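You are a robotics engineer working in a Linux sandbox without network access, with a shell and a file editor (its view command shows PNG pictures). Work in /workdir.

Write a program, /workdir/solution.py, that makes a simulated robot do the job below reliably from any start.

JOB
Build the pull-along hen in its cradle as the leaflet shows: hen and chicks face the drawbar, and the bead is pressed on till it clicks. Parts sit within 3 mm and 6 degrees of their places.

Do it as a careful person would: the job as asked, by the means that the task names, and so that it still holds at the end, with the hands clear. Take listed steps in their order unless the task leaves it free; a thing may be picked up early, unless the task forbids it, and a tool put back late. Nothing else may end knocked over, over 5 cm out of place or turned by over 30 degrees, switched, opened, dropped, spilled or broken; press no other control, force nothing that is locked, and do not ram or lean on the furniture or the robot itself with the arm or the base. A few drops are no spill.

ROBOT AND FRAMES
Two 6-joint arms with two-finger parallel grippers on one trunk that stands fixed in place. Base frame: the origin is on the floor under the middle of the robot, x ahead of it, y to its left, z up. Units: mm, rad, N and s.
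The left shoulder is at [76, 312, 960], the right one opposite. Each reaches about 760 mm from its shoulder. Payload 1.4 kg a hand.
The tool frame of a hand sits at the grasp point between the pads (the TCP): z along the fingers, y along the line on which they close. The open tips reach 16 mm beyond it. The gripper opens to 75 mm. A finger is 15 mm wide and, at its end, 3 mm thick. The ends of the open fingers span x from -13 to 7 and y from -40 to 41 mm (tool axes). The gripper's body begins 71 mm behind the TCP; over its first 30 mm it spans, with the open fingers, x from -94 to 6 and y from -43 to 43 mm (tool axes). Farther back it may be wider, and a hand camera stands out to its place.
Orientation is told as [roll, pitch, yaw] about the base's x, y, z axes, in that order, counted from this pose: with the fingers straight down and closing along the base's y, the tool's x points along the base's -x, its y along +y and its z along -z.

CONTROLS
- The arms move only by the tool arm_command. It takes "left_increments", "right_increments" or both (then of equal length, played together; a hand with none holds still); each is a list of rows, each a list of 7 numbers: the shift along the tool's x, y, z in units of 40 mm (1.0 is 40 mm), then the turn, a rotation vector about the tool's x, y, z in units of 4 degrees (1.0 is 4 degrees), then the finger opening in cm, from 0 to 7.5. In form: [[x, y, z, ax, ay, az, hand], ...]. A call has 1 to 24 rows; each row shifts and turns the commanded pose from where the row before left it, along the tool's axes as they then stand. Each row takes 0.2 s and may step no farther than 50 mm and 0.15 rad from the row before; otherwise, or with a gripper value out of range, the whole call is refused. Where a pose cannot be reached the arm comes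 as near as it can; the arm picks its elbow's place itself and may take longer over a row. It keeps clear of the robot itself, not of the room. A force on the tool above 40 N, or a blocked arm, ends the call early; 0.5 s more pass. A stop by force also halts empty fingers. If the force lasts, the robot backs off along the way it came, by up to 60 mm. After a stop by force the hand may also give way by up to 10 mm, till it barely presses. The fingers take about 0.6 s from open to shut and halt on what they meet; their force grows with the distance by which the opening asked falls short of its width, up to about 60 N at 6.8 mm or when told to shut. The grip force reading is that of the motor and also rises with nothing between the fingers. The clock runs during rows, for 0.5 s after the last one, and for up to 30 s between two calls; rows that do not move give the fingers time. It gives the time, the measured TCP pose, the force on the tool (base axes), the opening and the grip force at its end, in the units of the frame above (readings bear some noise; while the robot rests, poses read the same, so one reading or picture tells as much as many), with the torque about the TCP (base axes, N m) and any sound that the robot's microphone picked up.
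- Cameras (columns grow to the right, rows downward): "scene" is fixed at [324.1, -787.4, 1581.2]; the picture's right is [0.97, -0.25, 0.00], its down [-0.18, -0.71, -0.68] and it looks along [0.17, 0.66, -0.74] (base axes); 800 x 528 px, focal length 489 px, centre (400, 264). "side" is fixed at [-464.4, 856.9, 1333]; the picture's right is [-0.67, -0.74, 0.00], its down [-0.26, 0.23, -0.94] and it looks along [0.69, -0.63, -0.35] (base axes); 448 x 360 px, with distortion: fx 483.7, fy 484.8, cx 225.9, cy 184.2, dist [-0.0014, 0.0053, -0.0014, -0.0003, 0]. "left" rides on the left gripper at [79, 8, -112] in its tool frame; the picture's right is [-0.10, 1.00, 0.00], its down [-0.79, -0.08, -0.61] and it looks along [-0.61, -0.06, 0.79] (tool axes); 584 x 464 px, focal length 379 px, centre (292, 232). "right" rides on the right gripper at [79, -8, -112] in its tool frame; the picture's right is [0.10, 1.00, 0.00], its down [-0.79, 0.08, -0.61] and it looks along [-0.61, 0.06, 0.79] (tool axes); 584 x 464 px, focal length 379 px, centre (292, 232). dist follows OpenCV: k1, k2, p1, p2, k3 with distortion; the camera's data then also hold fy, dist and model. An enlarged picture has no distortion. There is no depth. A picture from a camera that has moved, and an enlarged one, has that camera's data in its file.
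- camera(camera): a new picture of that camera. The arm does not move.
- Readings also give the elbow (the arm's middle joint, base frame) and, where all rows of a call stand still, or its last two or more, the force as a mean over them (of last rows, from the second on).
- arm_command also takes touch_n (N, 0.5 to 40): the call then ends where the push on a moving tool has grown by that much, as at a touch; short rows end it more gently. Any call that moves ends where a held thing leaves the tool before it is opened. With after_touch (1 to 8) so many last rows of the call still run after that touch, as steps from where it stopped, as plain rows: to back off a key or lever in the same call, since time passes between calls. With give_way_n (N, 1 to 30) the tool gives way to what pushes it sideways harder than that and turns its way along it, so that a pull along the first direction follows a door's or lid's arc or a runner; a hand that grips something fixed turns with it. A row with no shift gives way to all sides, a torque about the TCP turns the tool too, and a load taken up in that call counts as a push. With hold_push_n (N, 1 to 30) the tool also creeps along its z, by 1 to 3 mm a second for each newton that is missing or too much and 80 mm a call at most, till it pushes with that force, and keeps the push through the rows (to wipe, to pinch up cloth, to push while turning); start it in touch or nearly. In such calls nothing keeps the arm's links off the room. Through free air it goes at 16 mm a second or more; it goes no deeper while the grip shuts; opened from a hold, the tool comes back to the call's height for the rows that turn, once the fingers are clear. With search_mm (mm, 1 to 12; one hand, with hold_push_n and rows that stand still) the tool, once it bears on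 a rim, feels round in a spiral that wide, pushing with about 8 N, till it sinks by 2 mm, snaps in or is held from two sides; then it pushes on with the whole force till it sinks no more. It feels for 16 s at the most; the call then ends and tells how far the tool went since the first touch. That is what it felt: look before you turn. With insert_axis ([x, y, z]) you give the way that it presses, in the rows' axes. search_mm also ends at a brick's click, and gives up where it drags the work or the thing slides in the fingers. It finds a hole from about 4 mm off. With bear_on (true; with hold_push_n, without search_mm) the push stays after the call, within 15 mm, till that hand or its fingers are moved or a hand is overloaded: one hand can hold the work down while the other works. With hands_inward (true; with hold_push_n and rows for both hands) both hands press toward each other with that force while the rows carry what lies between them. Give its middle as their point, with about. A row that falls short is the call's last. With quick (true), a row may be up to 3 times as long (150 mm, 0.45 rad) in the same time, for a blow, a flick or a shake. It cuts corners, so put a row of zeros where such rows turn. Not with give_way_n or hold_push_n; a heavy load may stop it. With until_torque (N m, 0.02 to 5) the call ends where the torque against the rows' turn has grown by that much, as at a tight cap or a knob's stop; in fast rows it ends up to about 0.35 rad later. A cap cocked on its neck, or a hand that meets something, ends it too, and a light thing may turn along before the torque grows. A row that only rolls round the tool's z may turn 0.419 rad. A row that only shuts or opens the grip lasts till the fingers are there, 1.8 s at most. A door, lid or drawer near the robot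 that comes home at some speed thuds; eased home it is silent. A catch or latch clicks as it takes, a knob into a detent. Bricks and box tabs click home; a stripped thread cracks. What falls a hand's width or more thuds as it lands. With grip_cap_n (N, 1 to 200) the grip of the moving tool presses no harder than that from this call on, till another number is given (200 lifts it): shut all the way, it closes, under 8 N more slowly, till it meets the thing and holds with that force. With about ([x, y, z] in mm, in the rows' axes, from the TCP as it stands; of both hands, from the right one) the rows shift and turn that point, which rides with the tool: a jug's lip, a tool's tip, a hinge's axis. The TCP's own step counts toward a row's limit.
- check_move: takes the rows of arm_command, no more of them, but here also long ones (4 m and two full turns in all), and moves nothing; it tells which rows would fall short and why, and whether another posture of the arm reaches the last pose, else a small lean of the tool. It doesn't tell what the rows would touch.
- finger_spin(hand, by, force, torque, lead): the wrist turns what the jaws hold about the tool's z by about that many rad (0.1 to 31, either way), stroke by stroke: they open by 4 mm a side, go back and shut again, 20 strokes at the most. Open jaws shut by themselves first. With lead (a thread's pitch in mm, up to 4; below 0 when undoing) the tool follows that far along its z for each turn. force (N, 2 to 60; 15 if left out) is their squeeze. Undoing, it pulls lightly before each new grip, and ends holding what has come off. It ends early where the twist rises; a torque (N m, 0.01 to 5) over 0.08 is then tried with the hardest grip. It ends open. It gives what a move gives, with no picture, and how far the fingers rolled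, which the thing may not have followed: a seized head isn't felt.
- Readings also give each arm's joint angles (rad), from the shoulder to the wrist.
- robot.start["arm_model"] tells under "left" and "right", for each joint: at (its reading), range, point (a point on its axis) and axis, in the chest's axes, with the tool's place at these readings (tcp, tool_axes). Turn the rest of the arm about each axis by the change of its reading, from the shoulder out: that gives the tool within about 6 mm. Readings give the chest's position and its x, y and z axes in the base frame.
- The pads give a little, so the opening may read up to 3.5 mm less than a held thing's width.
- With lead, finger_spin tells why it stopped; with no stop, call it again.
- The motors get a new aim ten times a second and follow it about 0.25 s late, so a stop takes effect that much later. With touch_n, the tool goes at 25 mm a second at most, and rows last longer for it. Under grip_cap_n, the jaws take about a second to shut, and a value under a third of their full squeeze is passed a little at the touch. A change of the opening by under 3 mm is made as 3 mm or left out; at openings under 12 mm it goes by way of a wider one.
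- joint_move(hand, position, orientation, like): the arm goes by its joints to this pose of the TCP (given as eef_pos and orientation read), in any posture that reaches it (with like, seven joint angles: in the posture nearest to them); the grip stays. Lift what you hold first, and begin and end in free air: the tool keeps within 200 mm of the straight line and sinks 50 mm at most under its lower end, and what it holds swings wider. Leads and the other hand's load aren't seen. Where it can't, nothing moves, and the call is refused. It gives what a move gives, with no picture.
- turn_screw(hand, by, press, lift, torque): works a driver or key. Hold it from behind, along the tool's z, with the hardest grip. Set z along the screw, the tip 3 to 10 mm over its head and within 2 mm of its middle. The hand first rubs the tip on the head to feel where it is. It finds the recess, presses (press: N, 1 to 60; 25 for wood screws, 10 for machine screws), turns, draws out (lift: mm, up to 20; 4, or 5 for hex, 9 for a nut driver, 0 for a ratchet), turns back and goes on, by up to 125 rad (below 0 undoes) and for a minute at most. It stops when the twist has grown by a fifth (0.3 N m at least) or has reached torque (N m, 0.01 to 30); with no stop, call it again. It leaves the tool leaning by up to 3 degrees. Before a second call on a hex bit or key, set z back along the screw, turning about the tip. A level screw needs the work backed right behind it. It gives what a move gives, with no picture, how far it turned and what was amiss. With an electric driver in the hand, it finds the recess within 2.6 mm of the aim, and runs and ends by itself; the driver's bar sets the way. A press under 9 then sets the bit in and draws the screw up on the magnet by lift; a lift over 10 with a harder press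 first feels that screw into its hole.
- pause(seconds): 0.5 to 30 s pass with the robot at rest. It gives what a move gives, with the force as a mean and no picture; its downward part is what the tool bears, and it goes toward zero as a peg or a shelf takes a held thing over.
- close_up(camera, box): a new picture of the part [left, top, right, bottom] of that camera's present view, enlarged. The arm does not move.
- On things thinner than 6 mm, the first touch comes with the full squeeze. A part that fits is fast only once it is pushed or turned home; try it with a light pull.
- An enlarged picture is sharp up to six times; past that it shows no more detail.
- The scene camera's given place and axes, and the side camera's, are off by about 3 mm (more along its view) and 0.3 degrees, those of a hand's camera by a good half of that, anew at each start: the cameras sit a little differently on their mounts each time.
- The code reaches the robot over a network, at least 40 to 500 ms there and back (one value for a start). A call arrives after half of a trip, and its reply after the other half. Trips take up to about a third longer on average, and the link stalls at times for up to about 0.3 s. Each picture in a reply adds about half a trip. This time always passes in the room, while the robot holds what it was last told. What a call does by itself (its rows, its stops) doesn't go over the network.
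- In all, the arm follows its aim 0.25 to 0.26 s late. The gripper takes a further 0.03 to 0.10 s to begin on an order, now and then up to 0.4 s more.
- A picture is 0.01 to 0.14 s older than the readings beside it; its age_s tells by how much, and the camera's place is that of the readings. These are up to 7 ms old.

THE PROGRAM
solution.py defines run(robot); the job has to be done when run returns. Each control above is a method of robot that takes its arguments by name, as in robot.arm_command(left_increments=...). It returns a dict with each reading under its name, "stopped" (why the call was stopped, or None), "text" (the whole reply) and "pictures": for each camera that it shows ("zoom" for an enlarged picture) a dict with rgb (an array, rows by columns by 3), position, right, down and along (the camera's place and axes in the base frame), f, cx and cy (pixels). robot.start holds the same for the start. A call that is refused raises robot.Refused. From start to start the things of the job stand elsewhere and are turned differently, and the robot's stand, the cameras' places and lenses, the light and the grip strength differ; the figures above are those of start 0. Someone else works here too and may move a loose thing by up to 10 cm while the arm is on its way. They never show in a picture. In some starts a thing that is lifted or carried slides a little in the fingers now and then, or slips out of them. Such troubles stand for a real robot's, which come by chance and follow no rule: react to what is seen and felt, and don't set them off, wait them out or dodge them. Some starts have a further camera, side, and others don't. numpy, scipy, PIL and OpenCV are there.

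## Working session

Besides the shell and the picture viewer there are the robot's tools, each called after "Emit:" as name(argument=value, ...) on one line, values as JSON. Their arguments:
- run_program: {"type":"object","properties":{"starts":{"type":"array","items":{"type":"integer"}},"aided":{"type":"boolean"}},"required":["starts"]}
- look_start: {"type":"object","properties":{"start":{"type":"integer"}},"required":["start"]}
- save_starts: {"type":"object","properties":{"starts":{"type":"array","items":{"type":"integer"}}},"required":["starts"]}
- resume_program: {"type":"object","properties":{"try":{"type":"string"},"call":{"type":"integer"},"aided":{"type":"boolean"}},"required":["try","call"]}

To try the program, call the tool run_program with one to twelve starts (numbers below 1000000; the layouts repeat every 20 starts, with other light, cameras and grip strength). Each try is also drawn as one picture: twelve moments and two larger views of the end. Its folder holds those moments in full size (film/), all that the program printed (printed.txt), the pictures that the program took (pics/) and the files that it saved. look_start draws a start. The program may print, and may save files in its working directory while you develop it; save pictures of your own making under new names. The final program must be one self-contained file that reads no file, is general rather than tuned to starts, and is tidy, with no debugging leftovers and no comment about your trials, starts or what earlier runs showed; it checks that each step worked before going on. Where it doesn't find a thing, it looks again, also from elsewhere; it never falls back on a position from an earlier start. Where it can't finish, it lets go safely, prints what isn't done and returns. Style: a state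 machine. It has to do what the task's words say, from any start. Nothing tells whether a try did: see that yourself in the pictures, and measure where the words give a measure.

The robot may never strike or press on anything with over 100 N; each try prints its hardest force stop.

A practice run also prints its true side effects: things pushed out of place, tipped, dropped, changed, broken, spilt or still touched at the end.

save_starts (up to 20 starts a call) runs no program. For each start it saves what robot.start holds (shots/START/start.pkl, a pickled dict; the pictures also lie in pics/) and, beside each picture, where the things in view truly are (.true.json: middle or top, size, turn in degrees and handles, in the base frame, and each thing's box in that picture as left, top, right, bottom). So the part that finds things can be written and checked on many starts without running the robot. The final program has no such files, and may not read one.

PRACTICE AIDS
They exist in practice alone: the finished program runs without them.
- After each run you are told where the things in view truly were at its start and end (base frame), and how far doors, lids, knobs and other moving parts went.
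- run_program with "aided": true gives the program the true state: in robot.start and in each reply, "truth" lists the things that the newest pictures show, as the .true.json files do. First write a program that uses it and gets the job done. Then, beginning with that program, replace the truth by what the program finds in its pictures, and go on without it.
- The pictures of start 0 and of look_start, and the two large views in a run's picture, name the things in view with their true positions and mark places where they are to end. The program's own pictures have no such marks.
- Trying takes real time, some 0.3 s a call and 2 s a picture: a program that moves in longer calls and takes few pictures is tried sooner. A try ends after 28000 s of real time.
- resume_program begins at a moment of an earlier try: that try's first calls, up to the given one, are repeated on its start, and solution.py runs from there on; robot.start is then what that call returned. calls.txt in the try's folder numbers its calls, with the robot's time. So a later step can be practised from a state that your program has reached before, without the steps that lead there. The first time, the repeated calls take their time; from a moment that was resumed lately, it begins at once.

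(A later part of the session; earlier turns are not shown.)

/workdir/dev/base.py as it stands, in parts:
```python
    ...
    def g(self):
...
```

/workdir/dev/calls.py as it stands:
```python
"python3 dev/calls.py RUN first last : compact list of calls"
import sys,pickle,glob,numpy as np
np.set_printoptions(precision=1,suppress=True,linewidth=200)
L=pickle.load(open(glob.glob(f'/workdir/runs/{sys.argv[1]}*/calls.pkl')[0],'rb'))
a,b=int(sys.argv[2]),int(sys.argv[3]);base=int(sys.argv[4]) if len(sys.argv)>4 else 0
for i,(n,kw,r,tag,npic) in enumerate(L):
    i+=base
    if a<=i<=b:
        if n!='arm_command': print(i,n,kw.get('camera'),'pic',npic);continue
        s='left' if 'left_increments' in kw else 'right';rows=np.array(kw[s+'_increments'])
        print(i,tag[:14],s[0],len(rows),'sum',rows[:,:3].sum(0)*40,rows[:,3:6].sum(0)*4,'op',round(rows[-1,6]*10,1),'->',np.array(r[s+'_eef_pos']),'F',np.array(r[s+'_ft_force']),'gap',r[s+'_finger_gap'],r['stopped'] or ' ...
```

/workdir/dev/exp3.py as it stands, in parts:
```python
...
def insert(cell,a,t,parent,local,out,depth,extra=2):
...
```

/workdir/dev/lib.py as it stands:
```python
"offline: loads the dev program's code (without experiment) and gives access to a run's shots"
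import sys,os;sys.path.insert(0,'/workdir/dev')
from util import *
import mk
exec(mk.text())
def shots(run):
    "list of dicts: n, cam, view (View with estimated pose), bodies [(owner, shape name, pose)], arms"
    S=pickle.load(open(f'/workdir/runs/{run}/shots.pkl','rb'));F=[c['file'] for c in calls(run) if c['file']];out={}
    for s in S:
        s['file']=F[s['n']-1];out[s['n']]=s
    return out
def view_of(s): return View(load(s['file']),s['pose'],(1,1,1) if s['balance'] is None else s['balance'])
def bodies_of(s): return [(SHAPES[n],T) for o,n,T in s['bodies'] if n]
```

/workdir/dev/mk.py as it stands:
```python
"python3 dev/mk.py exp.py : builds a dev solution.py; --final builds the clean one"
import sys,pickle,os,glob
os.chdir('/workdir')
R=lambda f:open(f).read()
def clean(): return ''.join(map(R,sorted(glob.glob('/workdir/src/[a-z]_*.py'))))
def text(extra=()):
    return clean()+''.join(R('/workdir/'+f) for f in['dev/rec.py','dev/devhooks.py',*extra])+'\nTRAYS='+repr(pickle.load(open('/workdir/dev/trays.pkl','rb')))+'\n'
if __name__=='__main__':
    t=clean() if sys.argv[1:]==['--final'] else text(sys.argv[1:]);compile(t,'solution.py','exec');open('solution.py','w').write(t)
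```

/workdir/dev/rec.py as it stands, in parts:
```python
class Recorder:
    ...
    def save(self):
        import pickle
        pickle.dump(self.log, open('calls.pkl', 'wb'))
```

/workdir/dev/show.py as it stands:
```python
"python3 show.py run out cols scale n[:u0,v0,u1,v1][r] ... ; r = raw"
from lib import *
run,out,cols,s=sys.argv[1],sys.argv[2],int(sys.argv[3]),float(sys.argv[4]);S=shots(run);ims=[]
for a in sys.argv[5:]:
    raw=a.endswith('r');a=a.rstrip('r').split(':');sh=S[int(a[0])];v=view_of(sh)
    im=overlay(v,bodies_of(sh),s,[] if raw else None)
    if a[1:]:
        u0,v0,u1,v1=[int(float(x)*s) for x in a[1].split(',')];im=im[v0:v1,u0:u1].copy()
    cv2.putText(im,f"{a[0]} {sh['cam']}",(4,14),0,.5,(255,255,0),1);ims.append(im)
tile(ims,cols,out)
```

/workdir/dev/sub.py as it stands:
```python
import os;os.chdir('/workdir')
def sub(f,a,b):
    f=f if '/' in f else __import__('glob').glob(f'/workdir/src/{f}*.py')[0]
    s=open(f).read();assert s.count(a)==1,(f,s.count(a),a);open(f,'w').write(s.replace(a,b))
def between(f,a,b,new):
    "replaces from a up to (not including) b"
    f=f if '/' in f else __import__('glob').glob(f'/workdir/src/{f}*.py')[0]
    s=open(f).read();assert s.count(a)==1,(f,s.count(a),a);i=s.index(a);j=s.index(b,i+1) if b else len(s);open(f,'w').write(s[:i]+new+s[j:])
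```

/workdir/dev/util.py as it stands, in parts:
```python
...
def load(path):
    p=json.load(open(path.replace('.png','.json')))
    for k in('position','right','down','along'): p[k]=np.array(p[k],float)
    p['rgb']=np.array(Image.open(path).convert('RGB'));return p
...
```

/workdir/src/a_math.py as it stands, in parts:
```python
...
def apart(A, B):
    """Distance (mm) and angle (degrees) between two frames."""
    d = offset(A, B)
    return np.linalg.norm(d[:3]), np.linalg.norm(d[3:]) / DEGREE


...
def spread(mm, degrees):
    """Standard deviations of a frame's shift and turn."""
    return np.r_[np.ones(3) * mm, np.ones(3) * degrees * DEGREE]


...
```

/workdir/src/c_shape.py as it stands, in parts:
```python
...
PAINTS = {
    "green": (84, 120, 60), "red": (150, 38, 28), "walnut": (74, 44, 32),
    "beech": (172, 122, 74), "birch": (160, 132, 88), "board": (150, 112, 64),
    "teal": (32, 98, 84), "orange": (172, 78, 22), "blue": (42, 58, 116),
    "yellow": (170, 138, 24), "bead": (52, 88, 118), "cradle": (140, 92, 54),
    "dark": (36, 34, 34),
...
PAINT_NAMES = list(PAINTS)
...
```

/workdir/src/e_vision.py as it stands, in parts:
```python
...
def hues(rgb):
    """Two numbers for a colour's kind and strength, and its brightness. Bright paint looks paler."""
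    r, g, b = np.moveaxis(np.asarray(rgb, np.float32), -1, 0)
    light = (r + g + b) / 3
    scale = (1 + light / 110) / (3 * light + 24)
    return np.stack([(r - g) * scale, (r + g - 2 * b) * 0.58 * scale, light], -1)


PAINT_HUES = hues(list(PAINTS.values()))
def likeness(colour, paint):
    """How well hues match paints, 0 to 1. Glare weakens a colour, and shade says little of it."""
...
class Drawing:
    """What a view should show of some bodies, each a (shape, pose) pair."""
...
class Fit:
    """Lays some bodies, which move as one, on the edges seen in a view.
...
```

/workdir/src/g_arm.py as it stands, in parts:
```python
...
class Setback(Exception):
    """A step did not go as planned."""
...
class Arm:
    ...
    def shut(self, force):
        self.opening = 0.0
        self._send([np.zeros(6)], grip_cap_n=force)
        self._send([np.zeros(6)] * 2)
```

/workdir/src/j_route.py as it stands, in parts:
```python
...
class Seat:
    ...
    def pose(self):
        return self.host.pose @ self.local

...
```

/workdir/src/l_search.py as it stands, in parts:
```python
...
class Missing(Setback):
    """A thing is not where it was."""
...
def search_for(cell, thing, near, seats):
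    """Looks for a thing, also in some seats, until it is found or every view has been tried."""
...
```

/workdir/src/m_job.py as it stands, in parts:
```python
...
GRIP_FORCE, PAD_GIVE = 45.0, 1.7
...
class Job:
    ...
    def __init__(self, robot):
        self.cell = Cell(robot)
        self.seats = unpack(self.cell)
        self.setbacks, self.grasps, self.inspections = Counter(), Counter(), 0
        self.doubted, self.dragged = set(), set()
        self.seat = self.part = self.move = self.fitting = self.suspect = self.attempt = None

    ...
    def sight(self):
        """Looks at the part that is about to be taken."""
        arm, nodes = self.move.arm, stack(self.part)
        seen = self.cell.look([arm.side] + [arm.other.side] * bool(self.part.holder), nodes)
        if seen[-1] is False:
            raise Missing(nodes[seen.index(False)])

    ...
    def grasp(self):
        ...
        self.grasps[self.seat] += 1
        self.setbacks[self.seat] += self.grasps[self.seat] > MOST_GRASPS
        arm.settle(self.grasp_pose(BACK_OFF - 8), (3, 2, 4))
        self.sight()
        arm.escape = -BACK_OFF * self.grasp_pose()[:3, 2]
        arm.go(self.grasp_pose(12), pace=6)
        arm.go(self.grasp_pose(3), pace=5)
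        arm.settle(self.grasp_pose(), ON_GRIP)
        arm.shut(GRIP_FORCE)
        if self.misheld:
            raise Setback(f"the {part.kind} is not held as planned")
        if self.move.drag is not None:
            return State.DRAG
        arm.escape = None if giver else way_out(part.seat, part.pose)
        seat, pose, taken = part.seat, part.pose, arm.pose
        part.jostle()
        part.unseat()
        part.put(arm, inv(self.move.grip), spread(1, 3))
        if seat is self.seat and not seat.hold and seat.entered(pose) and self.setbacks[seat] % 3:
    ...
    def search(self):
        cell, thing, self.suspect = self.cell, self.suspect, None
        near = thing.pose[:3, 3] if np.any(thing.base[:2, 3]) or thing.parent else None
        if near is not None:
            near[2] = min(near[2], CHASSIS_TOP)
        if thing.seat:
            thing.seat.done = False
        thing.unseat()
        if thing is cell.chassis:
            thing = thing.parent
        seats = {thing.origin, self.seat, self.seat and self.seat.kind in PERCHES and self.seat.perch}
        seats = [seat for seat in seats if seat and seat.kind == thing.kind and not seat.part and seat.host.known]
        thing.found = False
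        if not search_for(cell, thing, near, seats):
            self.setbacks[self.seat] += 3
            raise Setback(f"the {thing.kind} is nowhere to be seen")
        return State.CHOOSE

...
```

View /tmp/a.png

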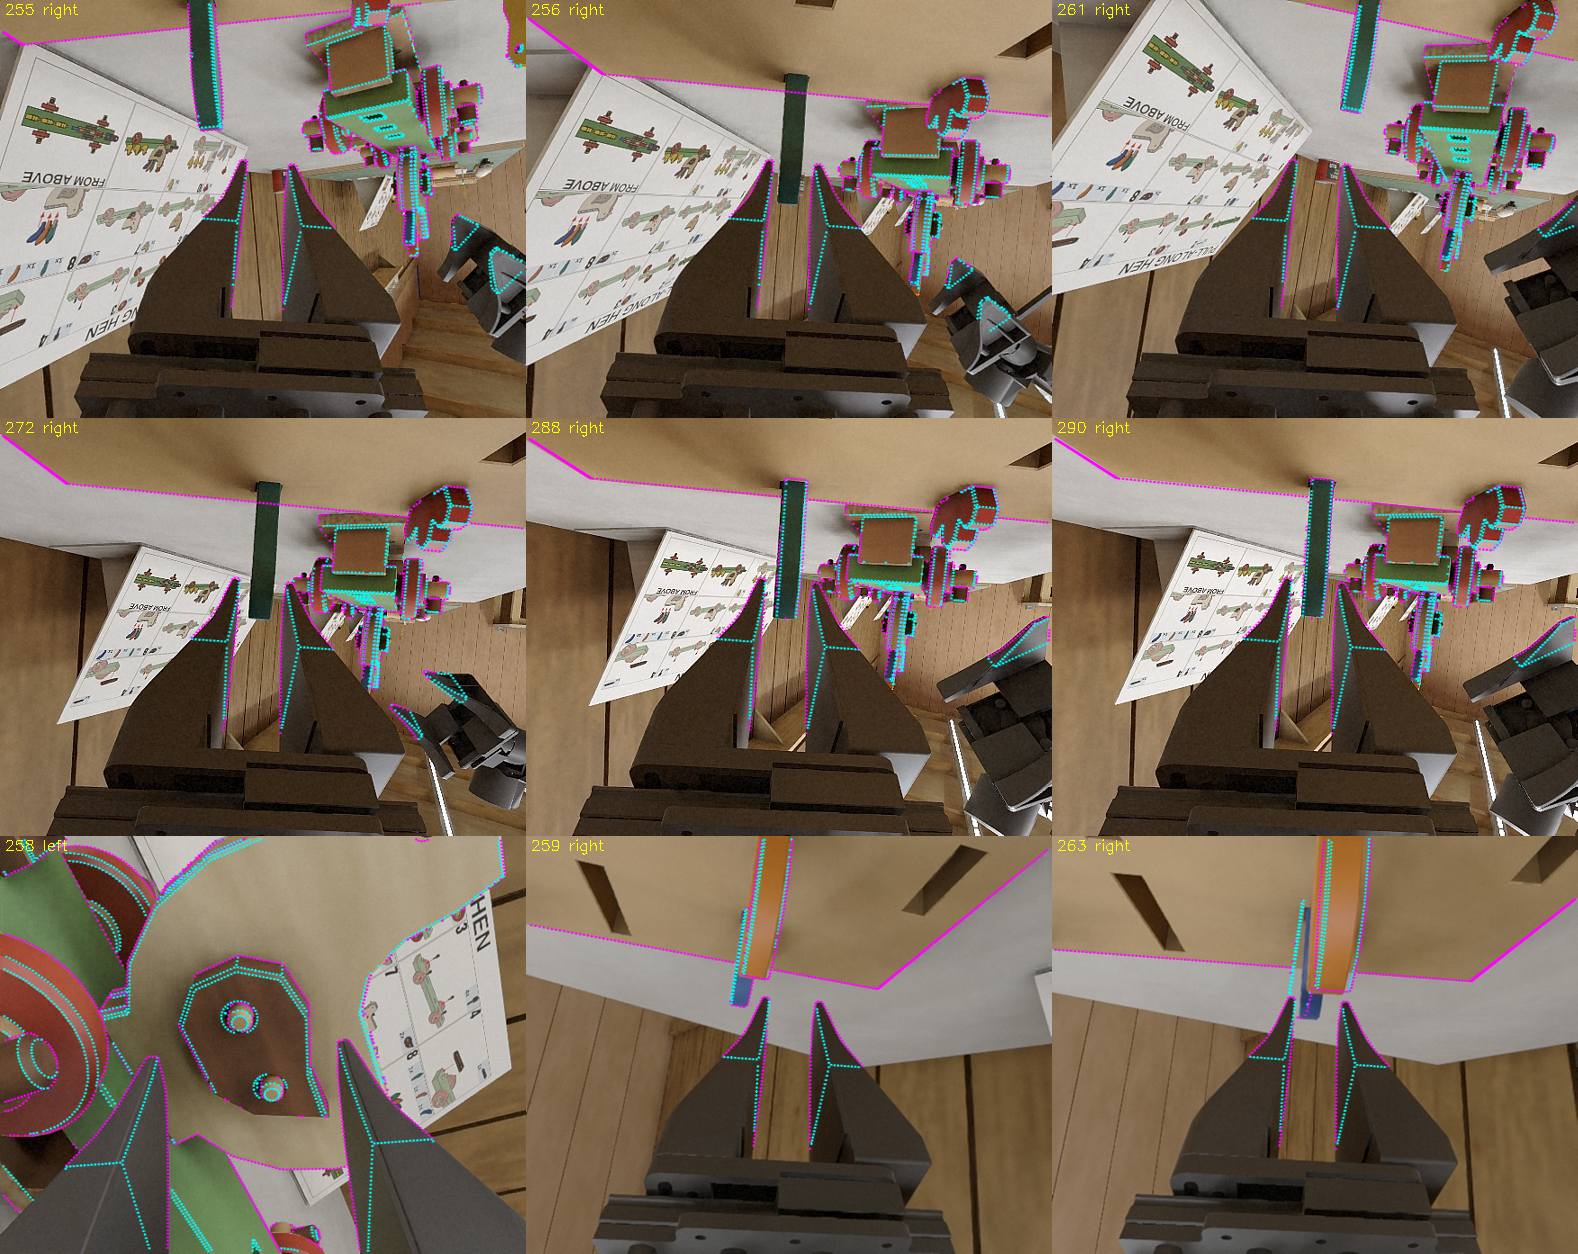

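```bash
cd /workdir/dev; grep -n "PAINTS" -A4 ../src/c_shape.py | head -12; cat > t33.py <<'E'
from lib import *
import collections
rng=np.random.default_rng(0);out=[]
for run in ('042_start10','042_start12','042_start39','042_start24','042_start26','042_start29','036_start11','035_start7','034_start1'):
    S=shots(run);keys=[k for k in S if S[k]['cam'] in('left','right') and k>10]
    for k in keys[::5]:
        sh=S[k];v=view_of(sh);B=bodies_of(sh);D=Drawing(v,B);P=D.paints[D.face].astype(np.int16)
        own=D.owners[D.face].astype(np.int16);ker=np.ones((9,9),np.uint8)
        ok=(cv2.erode(P,ker)==cv2.dilate(P,ker))&(P>=0)&(cv2.erode(own,ker)==cv2.dilate(own,ker))
        rgb=cv2.blur(v.rgb,(3,3));nz=(D.planes[:,:3]@v.pose[:3,:3].T)[:,2]
        for p in np.unique(P[ok]):
            vv,uu=np.nonzero(ok&(P==p));i=rng.integers(len(vv),size=min(40,len(vv)//20+1))
            out+=[np.c_[np.full(len(i),p),rgb[vv[i],uu[i]],nz[D.face[vv[i],uu[i]]]]]
A=np.vstack(out);np.save('/tmp/cols.npy',A)
E
time python3 t33.py; cat > t34.py <<'E'
from lib import *
A=np.load('/tmp/cols.npy')
for p,name in enumerate(PAINTS):
    a=A[A[:,0]==p];H=hues(a[:,1:4]);L=likeness(H,np.full(len(a),p))
    if not len(a): continue
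    print(name,PAINTS[name],PAINT_HUES[p].round(2),len(a),'pass',(L>.15).mean().round(2))
    q=np.percentile(H[:,2],[0,5,15,35,65,90,100])
    for lo,hi in zip(q,q[1:]):
        m=(H[:,2]>=lo)&(H[:,2]<=hi);print(f'    L {lo:3.0f}-{hi:3.0f} rgb',np.median(a[m,1:4],0).round(),'uv',np.median(H[m,:2],0).round(2),'sd',(np.diff(np.percentile(H[m,:2],[16,84],axis=0),axis=0)[0]/2).round(2),'nz',np.median(a[m,4]).round(1),'pass',(L[m]>.15).mean().round(2))
E
python3 t34.py
```

```text
5:PAINTS = {
6-    "green": (84, 120, 60), "red": (150, 38, 28), "walnut": (74, 44, 32),
7-    "beech": (172, 122, 74), "birch": (160, 132, 88), "board": (150, 112, 64),
8-    "teal": (32, 98, 84), "orange": (172, 78, 22), "blue": (42, 58, 116),
9-    "yellow": (170, 138, 24), "bead": (52, 88, 118), "cradle": (140, 92, 54),
--
12:PAINT_NAMES = list(PAINTS)
13-
14-
15-def inset(outline, by):
16-    """An outline with every side moved to its left."""
green (84, 120, 60) [-0.22  0.3  88.  ] 21063 pass 0.98
    L   2- 28 rgb [18. 27. 11.] uv [-0.12  0.2 ] sd [0.07 0.03] nz 0.0 pass 0.98
    L  28- 45 rgb [38. 53. 25.] uv [-0.15  0.22] sd [0.04 0.03] nz 0.0 pass 0.99
    L  45- 59 rgb [51. 73. 36.] uv [-0.18  0.24] sd [0.02 0.02] nz 0.0 pass 1.0
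    L  59- 74 rgb [64. 89. 47.] uv [-0.18  0.24] sd [0.03 0.03] nz 1.0 pass 0.99
    L  74- 93 rgb [ 78. 103.  61.] uv [-0.17  0.23] sd [0.03 0.05] nz 1.0 pass 0.98
    L  93-146 rgb [ 98. 123.  85.] uv [-0.14  0.17] sd [0.04 0.06] nz 1.0 pass 0.91
red (150, 38, 28) [ 0.77  0.53 72.  ] 21197 pass 0.97
    L   1- 16 rgb [27.  7.  3.] uv [0.37 0.29] sd [0.09 0.06] nz -0.0 pass 0.99
    L  16- 27 rgb [46. 13.  7.] uv [0.44 0.35] sd [0.07 0.05] nz -0.0 pass 0.98
    L  27- 39 rgb [69. 20. 12.] uv [0.51 0.39] sd [0.08 0.05] nz 0.0 pass 0.98
    L  39- 52 rgb [88. 28. 19.] uv [0.54 0.41] sd [0.07 0.05] nz 0.0 pass 0.97
    L  52- 74 rgb [113.  40.  28.] uv [0.56 0.43] sd [0.08 0.06] nz 0.5 pass 0.97
    L  74-175 rgb [139.  65.  55.] uv [0.44 0.32] sd [0.12 0.11] nz 0.7 pass 0.86
walnut (74, 44, 32) [ 0.25  0.26 50.  ] 17116 pass 1.0
    L   0-  7 rgb [8. 4. 2.] uv [0.12 0.14] sd [0.06 0.06] nz 0.7 pass 1.0
    L   7- 14 rgb [18.  9.  4.] uv [0.17 0.21] sd [0.04 0.04] nz 0.0 pass 1.0
    L  14- 26 rgb [33. 18. 10.] uv [0.2  0.26] sd [0.04 0.04] nz 0.0 pass 1.0
    L  26- 40 rgb [51. 30. 18.] uv [0.23 0.28] sd [0.03 0.03] nz 0.0 pass 1.0
    L  40- 60 rgb [70. 44. 29.] uv [0.23 0.28] sd [0.03 0.04] nz 0.7 pass 1.0
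    L  60-161 rgb [93. 66. 48.] uv [0.19 0.26] sd [0.03 0.05] nz 1.0 pass 0.98
beech (172, 122, 74) [  0.27   0.46 122.67] 20436 pass 1.0
    L   1- 19 rgb [23. 12.  4.] uv [0.21 0.28] sd [0.06 0.06] nz 0.6 pass 1.0
    L  19- 36 rgb [46. 28. 13.] uv [0.22 0.32] sd [0.05 0.04] nz 0.1 pass 1.0
    L  36- 58 rgb [73. 47. 24.] uv [0.22 0.35] sd [0.03 0.04] nz 0.0 pass 1.0
    L  58- 81 rgb [99. 70. 40.] uv [0.2  0.36] sd [0.03 0.03] nz 0.1 pass 1.0
    L  81-103 rgb [122.  91.  57.] uv [0.19 0.36] sd [0.02 0.04] nz 0.5 pass 1.0
    L 103-157 rgb [147. 114.  79.] uv [0.18 0.34] sd [0.02 0.03] nz 0.7 pass 1.0
birch (160, 132, 88) [  0.15   0.36 126.67] 10144 pass 1.0
    L   5- 46 rgb [43. 32. 16.] uv [0.13 0.27] sd [0.05 0.04] nz 0.0 pass 1.0
    L  46- 70 rgb [79. 65. 39.] uv [0.11 0.28] sd [0.03 0.04] nz -0.0 pass 1.0
    L  70- 87 rgb [99. 84. 56.] uv [0.1  0.27] sd [0.02 0.03] nz -0.0 pass 1.0
    L  87-103 rgb [116.  99.  70.] uv [0.1  0.26] sd [0.02 0.03] nz -0.0 pass 1.0
    L 103-121 rgb [131. 114.  85.] uv [0.09 0.25] sd [0.01 0.02] nz -0.0 pass 1.0
    L 121-173 rgb [150. 133. 103.] uv [0.09 0.24] sd [0.01 0.02] nz -0.0 pass 1.0
board (150, 112, 64) [  0.22   0.44 108.67] 16213 pass 1.0
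    L   4- 36 rgb [44. 28. 13.] uv [0.19 0.3 ] sd [0.02 0.03] nz 0.0 pass 1.0
    L  36- 53 rgb [67. 45. 23.] uv [0.2  0.33] sd [0.02 0.02] nz 0.0 pass 0.99
    L  53- 84 rgb [95. 70. 40.] uv [0.17 0.35] sd [0.02 0.02] nz 0.0 pass 1.0
    L  84-107 rgb [127. 100.  66.] uv [0.16 0.33] sd [0.01 0.03] nz 1.0 pass 1.0
    L 107-124 rgb [146. 118.  82.] uv [0.16 0.32] sd [0.01 0.03] nz 1.0 pass 1.0
    L 124-168 rgb [163. 133.  95.] uv [0.16 0.33] sd [0.01 0.03] nz 1.0 pass 1.0
teal (32, 98, 84) [-0.46 -0.15 71.33] 5257 pass 0.92
    L   0- 13 rgb [4. 6. 4.] uv [-0.06  0.03] sd [0.04 0.04] nz 0.4 pass 0.99
    L  13- 33 rgb [16. 33. 26.] uv [-0.19 -0.03] sd [0.08 0.07] nz 0.0 pass 0.87
    L  33- 43 rgb [22. 50. 43.] uv [-0.27 -0.08] sd [0.06 0.05] nz 0.0 pass 0.93
    L  43- 57 rgb [25. 64. 57.] uv [-0.34 -0.14] sd [0.06 0.05] nz -0.0 pass 0.95
    L  57- 81 rgb [35. 81. 76.] uv [-0.36 -0.16] sd [0.07 0.05] nz -0.0 pass 0.93
    L  81-150 rgb [ 64. 109. 106.] uv [-0.29 -0.16] sd [0.16 0.09] nz 0.6 pass 0.79
orange (172, 78, 22) [ 0.58  0.74 90.67] 6288 pass 0.98
    L   2- 32 rgb [51. 20.  7.] uv [0.38 0.38] sd [0.07 0.08] nz -0.0 pass 0.97
    L  32- 51 rgb [79. 34. 10.] uv [0.45 0.5 ] sd [0.05 0.08] nz -0.0 pass 0.96
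    L  51- 65 rgb [111.  53.  14.] uv [0.45 0.6 ] sd [0.03 0.04] nz 0.0 pass 0.99
    L  65- 81 rgb [131.  66.  19.] uv [0.45 0.64] sd [0.03 0.04] nz 0.0 pass 0.99
    L  81-100 rgb [152.  84.  32.] uv [0.42 0.62] sd [0.05 0.09] nz 0.8 pass 0.99
    L 100-169 rgb [172. 102.  49.] uv [0.4  0.57] sd [0.05 0.13] nz 0.9 pass 0.93
blue (42, 58, 116) [-0.11 -0.53 72.  ] 5078 pass 0.94
    L   4- 24 rgb [14. 16. 26.] uv [-0.02 -0.15] sd [0.04 0.11] nz 0.2 pass 0.91
    L  24- 37 rgb [22. 28. 42.] uv [-0.08 -0.21] sd [0.04 0.13] nz 0.0 pass 0.9
    L  37- 50 rgb [25. 39. 71.] uv [-0.11 -0.41] sd [0.04 0.09] nz 0.0 pass 0.93
    L  50- 61 rgb [31. 47. 87.] uv [-0.13 -0.46] sd [0.03 0.06] nz 0.0 pass 0.99
    L  61- 82 rgb [ 43.  64. 106.] uv [-0.15 -0.45] sd [0.04 0.08] nz 0.0 pass 0.94
    L  82-149 rgb [ 59.  82. 130.] uv [-0.14 -0.43] sd [0.05 0.15] nz 0.6 pass 0.85
yellow (170, 138, 24) [  0.18   0.85 110.67] 6945 pass 0.97
    L   2- 27 rgb [42. 22.  2.] uv [0.2  0.46] sd [0.11 0.07] nz -0.2 pass 0.97
    L  27- 49 rgb [68. 39.  6.] uv [0.29 0.54] sd [0.1  0.04] nz -0.1 pass 0.79
    L  49- 66 rgb [96. 68. 12.] uv [0.23 0.63] sd [0.09 0.04] nz -0.0 pass 0.99
    L  66- 88 rgb [120.  92.  18.] uv [0.16 0.69] sd [0.07 0.04] nz 0.0 pass 0.99
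    L  88-122 rgb [151. 121.  31.] uv [0.15 0.72] sd [0.06 0.08] nz 0.9 pass 0.99
    L 122-185 rgb [189. 162.  72.] uv [0.13 0.63] sd [0.02 0.13] nz 1.0 pass 0.99
bead (52, 88, 118) [-0.23 -0.35 86.  ] 4937 pass 0.99
    L   1- 18 rgb [ 9. 15. 16.] uv [-0.09 -0.08] sd [0.03 0.05] nz -0.2 pass 1.0
    L  18- 29 rgb [17. 26. 29.] uv [-0.11 -0.12] sd [0.03 0.05] nz -0.2 pass 0.99
    L  29- 43 rgb [25. 38. 47.] uv [-0.13 -0.18] sd [0.03 0.06] nz 0.1 pass 0.99
    L  43- 65 rgb [34. 55. 72.] uv [-0.17 -0.26] sd [0.03 0.04] nz 0.1 pass 0.99
    L  65- 90 rgb [ 49.  78. 100.] uv [-0.2  -0.29] sd [0.03 0.04] nz 0.6 pass 0.99
    L  90-159 rgb [ 74.  99. 123.] uv [-0.15 -0.24] sd [0.04 0.05] nz 0.6 pass 0.95
cradle (140, 92, 54) [ 0.29  0.43 95.33] 14961 pass 0.88
    L   0-  8 rgb [9. 4. 2.] uv [0.12 0.14] sd [0.04 0.05] nz 1.0 pass 1.0
    L   8- 16 rgb [19. 11.  5.] uv [0.15 0.21] sd [0.03 0.04] nz 1.0 pass 1.0
    L  16- 36 rgb [36. 23. 12.] uv [0.17 0.25] sd [0.05 0.05] nz 1.0 pass 0.99
    L  36- 68 rgb [75. 54. 32.] uv [0.19 0.3 ] sd [0.06 0.05] nz 0.0 pass 0.89
    L  68-100 rgb [103.  84.  59.] uv [0.14 0.27] sd [0.08 0.09] nz 1.0 pass 0.8
    L 100-186 rgb [130. 113.  97.] uv [0.1  0.22] sd [0.06 0.12] nz 0.0 pass 0.63
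dark (36, 34, 34) [ 0.02  0.01 34.67] 25764 pass 0.92
    L   0- 12 rgb [10.  8.  5.] uv [0.04 0.08] sd [0.03 0.04] nz -0.1 pass 1.0
    L  12- 18 rgb [19. 17. 12.] uv [0.04 0.1 ] sd [0.03 0.04] nz -0.4 pass 0.99
    L  18- 24 rgb [25. 22. 17.] uv [0.04 0.1 ] sd [0.02 0.03] nz -0.5 pass 0.98
    L  24- 33 rgb [32. 28. 23.] uv [0.04 0.09] sd [0.02 0.04] nz -0.4 pass 0.97
    L  33- 57 rgb [44. 40. 36.] uv [0.03 0.05] sd [0.02 0.04] nz 0.1 pass 0.95
    L  57-236 rgb [95. 79. 67.] uv [0.02 0.04] sd [0.08 0.16] nz 0.0 pass 0.49
real	0m27.182s
user	0m26.317s
sys	0m0.447s
```

```bash
cd /workdir/dev; cat > t35.py <<'E'
from lib import *
import lib
np.set_printoptions(precision=2,suppress=True,linewidth=200)
S=shots('042_start10');v=view_of(S[256]);c=v.rgb[100:200,290:300].reshape(-1,3);print(np.median(c,0),np.median(hues(c),0))
A=np.load('/tmp/cols.npy');t=PAINT_NAMES.index('teal');g=likeness.__globals__
cases=[]
for run in ('042_start10','042_start12','042_start39','042_start24','042_start26','042_start29'):
    S=shots(run)
    for k,sh in S.items():
        if 'teal' in sh['tag'] and sh['cam'] in('left','right'):
            B=bodies_of(sh);i=[j for j,b in enumerate(sh['bodies']) if b[1]=='teal']
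            if i: cases.append((view_of(sh),B,i[0]))
cases=cases[::2];print(len(cases))
for paint in [(32,98,84),(32,95,76),(32,92,70),(34,90,66)]:
    g['PAINT_HUES'][t]=hues(paint)
    row={n:(likeness(hues(A[A[:,0]==p,1:4]),np.full((A[:,0]==p).sum(),t))>.15).mean().round(2) for p,n in enumerate(PAINTS) if n in('teal','green','bead','dark','blue')}
    F=[Fit(v,B,[i],B[i][1],np.diag(spread(1,2)**2)) for v,B,i in cases];s=np.array([f.sureness for f in F if f.expected>=15])
    print(paint,row,likeness(np.median(hues(c),0),t).round(2),len(s),np.percentile(s,[0,5,10,25,50]),(s<.55).sum())
E
python3 t35.py
```

```text
[24.11 32.66 19.83] [-0.1   0.12 25.6 ]
67
(32, 98, 84) {'green': np.float64(0.01), 'teal': np.float64(0.92), 'blue': np.float64(0.03), 'bead': np.float64(0.22), 'dark': np.float64(0.04)} 0.1 64 [0.11 0.33 0.44 0.85 0.94] 8
(32, 95, 76) {'green': np.float64(0.01), 'teal': np.float64(0.93), 'blue': np.float64(0.02), 'bead': np.float64(0.18), 'dark': np.float64(0.05)} 0.11 64 [0.11 0.53 0.59 0.88 0.96] 4
(32, 92, 70) {'green': np.float64(0.01), 'teal': np.float64(0.9), 'blue': np.float64(0.02), 'bead': np.float64(0.16), 'dark': np.float64(0.06)} 0.13 64 [0.1  0.58 0.67 0.8  0.92] 3
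(34, 90, 66) {'green': np.float64(0.02), 'teal': np.float64(0.84), 'blue': np.float64(0.02), 'bead': np.float64(0.16), 'dark': np.float64(0.08)} 0.16 64 [0.09 0.18 0.33 0.73 0.92] 12
```

```bash
cd /workdir; python3 - <<'E'
import sys; sys.path.insert(0,'dev')
from sub import *
sub('c_','"teal": (32, 98, 84)','"teal": (32, 94, 73)')
sub('m_','''        self.seat = self.part = self.move = self.fitting = self.suspect = self.attempt = None''','''        self.seat = self.part = self.move = self.fitting = self.attempt = None
        self.suspect = self.vouched = None''')
sub('m_','''        """Looks at the part that is about to be taken."""''','''        """Looks at the part that is about to be taken. One that a search has just vouched for may show badly."""''')
sub('m_','''        if seen[-1] is False:
            raise Missing(nodes[seen.index(False)])''','''        if seen[-1] is False and nodes[seen.index(False)] is not self.vouched:
            raise Missing(nodes[seen.index(False)])''')
sub('m_','''        arm.shut(GRIP_FORCE)
        if self.misheld:''','''        arm.shut(GRIP_FORCE)
        self.vouched = None
        if self.misheld:''')
sub('m_','''        thing.found = False
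        if not search_for(cell, thing, near, seats):
            self.setbacks[self.seat] += 3
            raise Setback(f"the {thing.kind} is nowhere to be seen")
''','''        thing.found, before = False, thing.pose
        if not search_for(cell, thing, near, seats):
            self.setbacks[self.seat] += 3
            raise Setback(f"the {thing.kind} is nowhere to be seen")
        self.vouched = thing if apart(before, thing.pose)[0] < 3 else None
''')
E
dev/v 042_start39 655 700 | head -50; python3 dev/calls.py 042_start39 666 682 | cut -c1-200;  dev/v 042_start24 440 480 | head -30; python3 dev/calls.py 042_start24 448 468 | cut -c1-200
```

```text
= line_up 655 p207
 watch [0.3 -0.8 20.1 0 0 -0.3] hold [0.4 0.1 -0.1 0 0 0.1] ch [-0.7 1.1 0]
= enter 658 p209
 advance F 0 -> [-0.6 0.1 11.2 0 0 0] read [-0.2 1.5 1.1]
 watch [-0.2 0.2 11.7 0 0 -0.1] hold [0.1 0.2 0 0.1 0.2 0.1] ch [-0.8 0.8 0]
= push 665 p211
 advance F 1.5 -> [-1.2 1.2 4.7 -0.1 0.5 0.5] read [-1. -1.5 -0.4]
 advance F 1.5 -> [-1.6 1.1 -0.7 0 0.4 0.4] read [-0.2 -0.4 4.7]
 watch [-0.1 0 0 0 -0.5 0] hold [0.9 0.2 0.4 0.1 -0.8 0.2] ch [-0.7 1.0 0]
= release 669 p213
= check 671 p213
 judge hen left right GOOD [-0.3 0 0 0 -0.1 0]
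= choose 673 p215
 -> right wing right cost 26.9 grip w 9.8 dir [0 0 -1.]
= reach 673 p215
= choose 676 p216
 -> right wing right cost 33.6 grip w 9.8 dir [0.1 -0.2 -0.9]
= reach 676 p216
= grasp 678 p217
GRASP: the right hand has met something
= recover 682 p218
= choose 684 p218
 -> right wing right cost 26.7 grip w 9.8 dir [0 0 -1.]
= reach 684 p218
= grasp 687 p219
 in hand [-0.9 0.4 -0.3 0.7 -0.3 -0.4] gap 9.5 width 9.8
= route 695 p221
 -> right wing left cost 17.2 grip w 38.1 dir [0.4 -0.8 -0.2] MEET
= reach 695 p221
666 push hen r 6 sum [10.6 -3.2  2.4] [ 0.3  1.4 -0.8] op 0.0 -> [515.6 -19.4 863.9] F [-1.  -1.5 -0.4] gap 32.4 
667 push hen r 4 sum [ 2.6 -1.6  5.8] [ 0.4 -0.5  0.8] op 0.0 -> [515.8 -20.4 858.4] F [-0.2 -0.4  4.7] gap 32.4 
668 close_up right pic 212
669 close_up left pic 213
670 release hen r 1 sum [0. 0. 0.] [0. 0. 0.] op 41.1 -> [516.  -20.8 858.1] F [-1.7 -1.5  2.2] gap 41.4 
671 release hen r 7 sum [ -6.6   4.4 -33. ] [-0.2 -0.5  0.4] op 41.1 -> [496.9 -18.3 882.9] F [3.4 2.8 0. ] gap 41.4 
672 close_up left pic 214
673 close_up right pic 215
674 reach right wi r 1 sum [0. 0. 0.] [0. 0. 0.] op 19.8 -> [496.9 -19.1 883.6] F [ 3.9  3.2 -0.5] gap 19.4 
675 reach right wi r 19 sum [-306.3 -351.5  121.6] [29.4 23.4 57.3] op 19.8 -> [ 566.5 -444.5  830.6] F [1.  0.  1.2] gap 19.4 
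676 camera right pic 216
677 camera right pic 217
678 reach right wi r 4 sum [ 15.3 -16.7   3.5] [  2.4 -13.1   3.8] op 19.8 -> [ 544.5 -435.9  819.3] F [ 6.1 -1.6 -0.6] gap 19.4 
679 grasp right wi r 4 sum [-0.9 -3.  11.8] [ 0.4  0.1 -0.3] op 19.8 -> [ 545.8 -441.2  811.6] F [-3.7  1.   0.6] gap 19.4 
680 camera right pic 218
681 grasp right wi r 4 sum [ -1.7 -12.    7.3] [-0.2  0.2  0.4] op 19.8 -> [ 539.9 -448.6  805.3] F [0.8 2.  3. ] gap 19.3 
682 grasp right wi r 5 sum [ 2.  -5.  14.4] [ 1.  -0.  -0.2] op 19.8 -> [ 539.2 -449.4  801.4] F [-4.1  4.7 19.4] gap 19.4 
= line_up 440 p135
 watch [-0.4 1.6 25.2 0 0 0.3] hold [-1.7 0 0.3 0 0 0] ch [0.1 0.3 0]
 bear right 26.0 miss [-1.2 0 -0.4] z 796.2 dir [0 0 -0.9]
 watch [-0.2 2.1 25.2 0 0 0.2] hold [-1.7 0.1 0.2 0 0.1 0] ch [0.1 -0.1 0]
= enter 450 p138
 advance F 2.0 -> [0.9 0 15.1 -0.1 -0.4 -0.1] read [-3.2 1.8 3.7]
 watch [0.8 0 15.4 -0.3 -0.3 -0.1] hold [-1.8 0 0.2 0 0.2 0] ch [0.1 -0.1 0]
= push 454 p139
 advance F 1.5 -> [1.4 -0.1 13.8 0.1 0 0] read [-7.9 4.3 6.9]
 advance F 1.5 -> [2.0 -0.1 13.6 0.1 -0.4 0] read [2.2 -2.3 7.]
 advance F 3 -> [1.9 0 12.3 0.1 -0.4 0] read [2.2 -2.3 10.]
 advance F 3 -> [1.8 0 11.7 0 -0.6 0] read [0.8 -1.9 10.2]
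 advance F 5 -> [2.3 -0.1 11.4 0.2 -0.5 0] read [-8.1 5.2 11.]
 advance F 8 -> [2.6 0.3 8.7 0.2 -0.5 0.1] read [1.6 -2.7 10.5]
 watch [0.9 -0.1 8.3 0.2 -0.4 0.3] hold [-1.8 0 0.2 0 0.2 0] ch [0.3 0.1 0]
= release 461 p140
= check 464 p140
= tamp 464 p140
 bear left 5.0 miss [0.8 -0.4 1.0] z 817.4 dir [0.5 -0.3 -0.7]
 bear left 8.0 miss [4.9 -1.6 1.3] z 817.7 dir [0.5 -0.3 -0.7]
 bear left 12.0 miss [4.2 -0.6 0.7] z 817.1 dir [0.5 -0.3 -0.7]
 bear left 17.0 miss [-0.3 2.9 -4.8] z 811.2 dir [0.5 -0.3 -0.7]
TAMP: the left arm was stopped: stopped in row 4 (right hand): the force on the tool passed its limit at 40 N (the readings are from after the stop); the commanded pose i
= recover 477 p141
= choose 480 p141
= tamp 480 p141
 bear right 26.0 miss [-0.4 0.2 -0.3] z 796.2 dir [0 0 -0.9]
 bear left 5.0 miss [-7.1 2.1 -7.4] z 807.2 dir [0.7 0 -0.7]
448 line_up front  r 5 sum [1.1 1.2 9.5] [-0.2 -0.2  0. ] op 0.0 -> [ 533.3 -201.5  813.6] F [-0.2  0.2  0.8] gap 0.0 
449 line_up front  r 7 sum [ -0.9 -21.5  23.8] [ 6.2 -1.4 -1. ] op 0.0 -> [ 530.4 -203.5  807. ] F [-1.3  1.1 25.9] gap 0.0 
450 close_up left pic 138
451 enter front ri l 2 sum [ 1.2 -2.8  1.5] [ 0.4 -0.1 -0. ] op 0.0 -> [608.3   9.6 827.8] F [-5.8  4.1  0.8] gap 11.7 
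452 enter front ri l 2 sum [-0.1  0.4  0.5] [-0.3 -0.1 -0.1] op 0.0 -> [609.3   9.  828.1] F [ 2.8 -2.3  1. ] gap 11.7 
453 enter front ri l 8 sum [15.8  0.6  7.1] [0.1 2.1 0.6] op 0.0 -> [609.1   9.  817.4] F [-3.2  1.8  3.7] gap 11.7 
454 close_up left pic 139
455 push front rig l 3 sum [-0.1 -1.   2.4] [-0.1 -0.6 -0.4] op 0.0 -> [609.7   8.8 816.4] F [-7.9  4.3  6.9] gap 11.7 
456 push front rig l 2 sum [-1.6 -0.7  0.1] [ 0.2 -0.5 -0.3] op 0.0 -> [610.    8.9 816.1] F [ 2.2 -2.3  7. ] gap 11.7 
457 push front rig l 6 sum [10.8  2.5  2.6] [-0.5  1.9  0.6] op 0.0 -> [609.4   9.1 814.1] F [ 2.2 -2.3 10. ] gap 11.7 
458 push front rig l 2 sum [0.8 0.3 1. ] [-0.1  0.  -0. ] op 0.0 -> [609.5   9.8 813.4] F [ 0.8 -1.9 10.2] gap 11.7 
459 push front rig l 4 sum [6.6 1.3 1.3] [-0.1  1.3  0.3] op 0.0 -> [609.6   9.8 812.3] F [-8.1  5.2 11. ] gap 11.7 
460 push front rig l 6 sum [11.2  1.6  1.8] [-0.1  2.1  0.6] op 0.0 -> [608.9  10.  808.2] F [ 1.6 -2.7 10.5] gap 11.7 
461 close_up left pic 140
462 release front  l 6 sum [-28.3  -4.2  -6.9] [-0.1 -5.3 -1.6] op 0.0 -> [609.    8.2 811.7] F [ 4.6 -1.4  0.3] gap 11.7 
463 release front  l 1 sum [0. 0. 0.] [0. 0. 0.] op 20.4 -> [606.4  10.  809.8] F [ 2.6 -1.2 -0.5] gap 20.7 
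464 release front  l 7 sum [ -3.4   0.3 -31.2] [-0.3 -1.2 -0.4] op 20.4 -> [586.2   7.5 832.2] F [ 6.2 -3.9 -1.2] gap 20.7 
465 tamp front rig l 1 sum [0. 0. 0.] [0. 0. 0.] op 0.0 -> [585.1   9.6 831.9] F [ 6.5 -3.8 -0.7] gap 0.0 
466 tamp front rig l 7 sum [-26.   13.2   0.5] [23.2  1.6 26.7] op 0.0 -> [609.8  15.7 850.2] F [-3.8  2.4 -0.7] gap 0.0 
467 tamp front rig l 5 sum [10.7 -2.5 16.5] [-0.4 -0.4  0.3] op 0.0 -> [609.3  12.6 831.2] F [-0.4 -0.4  1.8] gap 0.0 
468 camera left pic 141
```

```bash
cd /workdir; python3 dev/calls.py 042_start24 468 500 | cut -c1-260;  dev/v 042_start24 477 520 | head -30; dev/v 042_start39 673 690 '.' | head -40; cd dev; python3 show.py 042_start39 /tmp/a.png 3 0.9 216 217 218
```

```text
468 camera left pic 141
469 tamp front rig l 2 sum [ 1.2 -1.2  3.4] [ 0.1  0.4 -0.1] op 0.0 -> [610.3  11.2 827.7] F [-9.3  5.9 -0.6] gap 0.0 
470 tamp front rig l 2 sum [-4.3  0.9 -0.7] [-0.1 -0.8  0.1] op 0.0 -> [612.8   8.5 832.3] F [ 1.7 -0.4  1.2] gap 0.0 
471 tamp front rig l 3 sum [4.5 2.7 0.8] [ 0.   0.5 -0.2] op 0.0 -> [612.1  12.2 827.6] F [-1.8  1.4 -0.5] gap 0.0 
472 tamp front rig l 2 sum [1.4 0.2 2.9] [ 0.  -0.  -0.1] op 0.0 -> [612.9  12.2 826.4] F [-6.6  3.   1.1] gap 0.0 
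473 tamp front rig l 5 sum [22.7 -2.7  2.5] [ 0.4  4.4 -0.5] op 0.0 -> [612.4  12.7 824.1] F [ 0.8 -0.8  7.6] gap 0.0 
474 tamp front rig l 3 sum [11.  -1.4  1.4] [ 0.2  2.2 -0.3] op 0.0 -> [615.7  11.9 822.6] F [ 4.  -2.2  8.3] gap 0.0 
475 tamp front rig l 4 sum [14.4 -2.2  2. ] [ 0.2  2.9 -0.2] op 0.0 -> [614.   13.1 820.3] F [ 4.  -3.  10.2] gap 0.0 
476 tamp front rig l 5 sum [18.  -2.5  2.8] [ 0.4  3.6 -0.4] op 0.0 -> [608.1  16.5 812.5] F [ 2.9 -1.9 13.2] gap 0.0 
477 tamp front rig l 5 sum [20.2 -3.3  7.9] [ 0.6  3.6 -0.3] op 0.0 -> [613.5  12.5 816.6] F [ 0.  -1.   2.9] gap 0.0 stopped in row 4 (right hand): the force on the tool passed its limit at 40 N (the readings are from after the stop); the commanded pose is no
478 recover front  l 7 sum [-21.    3.2 -25.9] [-0.1 -0.1 -0.1] op 0.0 -> [609.3  16.8 841.7] F [ 5.6 -3.3 -0.5] gap 0.0 
479 recover front  r 3 sum [ -0.6  25.5 -35.2] [-7.7  1.8  1.4] op 0.0 -> [ 541.2 -186.2  841.7] F [ 4.5  0.6 -1.2] gap 0.0 
480 recover front  r 9 sum [  1.3  13.6 -40.3] [-2.4  0.9  0.2] op 0.0 -> [ 543.4 -181.1  883.9] F [-1.4 -0.3 -2.4] gap 0.0 
481 tamp front rig l 6 sum [-4.2 -5.3 -6.3] [-18.7  -4.1 -29.8] op 0.0 -> [605.7  13.5 848.1] F [ 6.6 -3.9 -0.8] gap 0.0 
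482 tamp front rig l 6 sum [17.  -0.9 17.2] [0.2 0.2 0.1] op 0.0 -> [603.7  11.4 829.1] F [0.  0.4 1.8] gap 0.0 
483 tamp front rig l 3 sum [-4.1  2.9  0. ] [-0.1 -0.1 -0.3] op 0.0 -> [607.9  14.4 831.6] F [-9.7  6.1  0.4] gap 0.0 
484 tamp front rig r 3 sum [ -3.7 -28.4  37.6] [ 8.  -2.5 -1.5] op 0.0 -> [ 534.4 -197.   845.9] F [-2.9 -0.2  1. ] gap 0.0 
485 tamp front rig r 6 sum [ 0.6 -4.3 21.9] [ 0.6 -0.3 -0.3] op 0.0 -> [ 535.6 -199.4  824.7] F [-5.4  0.2  0.5] gap 0.0 
486 tamp front rig r 2 sum [-0.2  0.4 -1.9] [-0.  -0.4  0.2] op 0.0 -> [ 534.4 -199.9  823.1] F [ 1.2  0.5 -0.8] gap 0.0 
487 tamp front rig r 6 sum [ 0.8 -3.1 11.6] [0.4 0.2 0. ] op 0.0 -> [ 533.7 -201.2  813.9] F [-6.3 -0.7  0.3] gap 0.0 
488 tamp front rig r 7 sum [  0.9 -21.9  23.4] [ 6.2 -0.9 -1. ] op 0.0 -> [ 531.  -204.3  807. ] F [ 1.6  0.6 26.2] gap 0.0 
489 camera left pic 142
490 tamp front rig l 3 sum [ 1.2 -4.1  4.4] [ 0.4 -0.6  0.3] op 0.0 -> [609.6  11.  826.7] F [-7.9  4.6 -0.5] gap 0.0 
491 tamp front rig l 2 sum [3.6 0.4 2.3] [-0.1  0.2  0.1] op 0.0 -> [608.9  10.1 823.7] F [-4.8  3.2  0.1] gap 0.0 
492 tamp front rig l 6 sum [23.1  6.2  3.2] [-0.7  4.4  1.4] op 0.0 -> [602.   13.9 813.5] F [ 4.3 -3.1  5.1] gap 0.0 
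493 tamp front rig l 2 sum [-16.5  -2.9  -4.6] [ 0.4 -2.9 -1. ] op 0.0 -> [604.1  12.8 817. ] F [ 6.1 -5.1  0.3] gap 0.0 
494 tamp front rig l 7 sum [-21.    0.7 -23.8] [-0.1  0.3 -0. ] op 0.0 -> [606.1  12.8 850.2] F [-4.5  2.9 -1.4] gap 0.0 
495 close_up left pic 143
496 check front ri r 3 sum [ -1.7  22.4 -29.7] [-7.3  1.1  1.3] op 0.0 -> [ 536.  -200.2  816.2] F [-5.   0.4 -0.7] gap 0.0 
497 check front ri r 7 sum [ -1.3   4.6 -31.4] [-0.1  0.1 -0.2] op 0.0 -> [ 535.4 -199.6  847.6] F [ 4.6  1.3 -0.1] gap 0.0 
498 reach front le l 1 sum [0. 0. 0.] [0. 0. 0.] op 23.0 -> [606.1  13.  850.4] F [ 2.1 -0.2  0.4] gap 23.1 
499 reach front le l 7 sum [ 68.5 213.8   5.7] [-2.7 17.3  2.7] op 23.0 -> [559.4 231.2 812.9] F [ 2.7  0.  -0.8] gap 23.1 
500 camera left pic 144
= recover 477 p141
= choose 480 p141
= tamp 480 p141
 bear right 26.0 miss [-0.4 0.2 -0.3] z 796.2 dir [0 0 -0.9]
 bear left 5.0 miss [-7.1 2.1 -7.4] z 807.2 dir [0.7 0 -0.7]
= check 494 p142
 judge front right linchpin left right GOOD [0 0.1 -0.5 -0.5 0 0]
= choose 497 p143
 -> front left linchpin left cost 1.9 grip w 13.0 dir [0.4 0 -0.9]
= reach 497 p143
= grasp 501 p144
 in hand [-0.6 0 -0.7 -0.2 -0.4 0.1] gap 11.7 width 13.0
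= route 510 p146
 -> front left linchpin left cost 0.5 put front left linchpin [0 0 0 0 0 -24.]
= approach 510 p146
 watch [-14.3 3.7 45.6 0.1 0 -0.4] hold [-1.7 0.1 1.0 0.1 -0.2 0] ch [0.9 0.1 0]
= line_up 516 p148
 watch [1.0 1.2 26.0 0.1 0 0.2] hold [-1.7 0.1 0.9 0.2 -0.2 0] ch [0.9 0 0]
 bear right 26.0 miss [-1.7 0 -0.1] z 796.4 dir [0.1 0 -0.9]
 watch [2.6 1.5 25.8 0.1 -0.6 0.2] hold [-0.7 0.1 0.7 0.2 -0.8 0] ch [0.2 -0.3 0]
= choose 673 p215
 -> right wing right cost 26.9 grip w 9.8 dir [0 0 -1.]
= reach 673 p215
 #216 right tray2 exp 401 cnt 32 sup 0.28 sure 0.37 det 0.28 d [0 0.9 -0.6 0.1 0 0] sd [0.5 0.5 0.4] 
 #216 right tray2 exp 401 cnt 126 sup 1.00 sure 1.00 det 1.00 d [12.1 3.0 0.5 0 -0.1 0.4] sd [0.2 0.3 0.3] 
 #216 right wing exp 49 cnt 47 sup 0.98 sure 0.98 det 0.74 d [0.3 0.2 -0.1 -0.2 0.1 -0.5] sd [0.3 0.5 0.6] 
= choose 676 p216
 -> right wing right cost 33.6 grip w 9.8 dir [0.1 -0.2 -0.9]
= reach 676 p216
 #217 right tray2 exp 442 cnt 126 sup 1.00 sure 1.00 det 1.00 d [-0.1 -0.1 0.1 0 0 0] sd [0.2 0.3 0.2] 
 #217 right wing exp 48 cnt 48 sup 0.98 sure 0.98 det 0.76 d [0 0 0 0 -0.2 0] sd [0.2 0.4 0.6] 
= grasp 678 p217
 # settle right 1 calls miss [1.8 0.4 0.8]
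 #218 right tray2 exp 426 cnt 18 sup 0.22 sure 0.60 det 0.22 d [0 -0.6 0.4 -0.1 0 0] sd [0.6 0.8 0.4] 
 #218 right tray2 exp 426 cnt 91 sup 1.00 sure 1.00 det 1.00 d [-11.1 -3.1 -0.1 0 0 -0.4] sd [0.4 0.6 0.3] 
 #218 right wing exp 36 cnt 35 sup 0.97 sure 0.97 det 0.76 d [0 0.1 0.1 0 0 -0.1] sd [0.2 0.7 0.6] 
GRASP: the right hand has met something
= recover 682 p218
= choose 684 p218
 -> right wing right cost 26.7 grip w 9.8 dir [0 0 -1.]
= reach 684 p218
 #219 right tray2 exp 462 cnt 101 sup 1.00 sure 1.00 det 1.00 d [0.1 0.3 -0.1 0 0 0] sd [0.2 0.4 0.3] 
 #219 right wing exp 41 cnt 43 sup 1.00 sure 1.00 det 0.95 d [-0.2 0 0 -0.1 0 0.1] sd [0.2 0.5 0.5] 
= grasp 687 p219
 # settle right 1 calls miss [0 -0.5 -2.3]
 #220 right tray2 exp 417 cnt 21 sup 0.23 sure 0.62 det 0.23 d [-0.1 0.9 -0.6 0.1 0 0] sd [0.6 0.6 0.5] 
 #220 right tray2 exp 417 cnt 86 sup 1.00 sure 1.00 det 1.00 d [13.3 2.8 0.4 0 -0.1 0.4] sd [0.3 0.6 0.5] 
 #220 right wing exp 40 cnt 41 sup 1.00 sure 1.00 det 0.88 d [-0.4 0 -0.2 0 -0.3 0.1] sd [0.1 0.4 0.6] 
 # settle right 0 calls miss [0.3 -0.9 0.2]
 #221 right wing exp 61 cnt 48 sup 0.94 sure 0.94 det 0.80 d [0 1.1 -0.2 0.4 -0.7 -0.4] sd [0.1 0.5 0.9] 
 in hand [-0.9 0.4 -0.3 0.7 -0.3 -0.4] gap 9.5 width 9.8
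```

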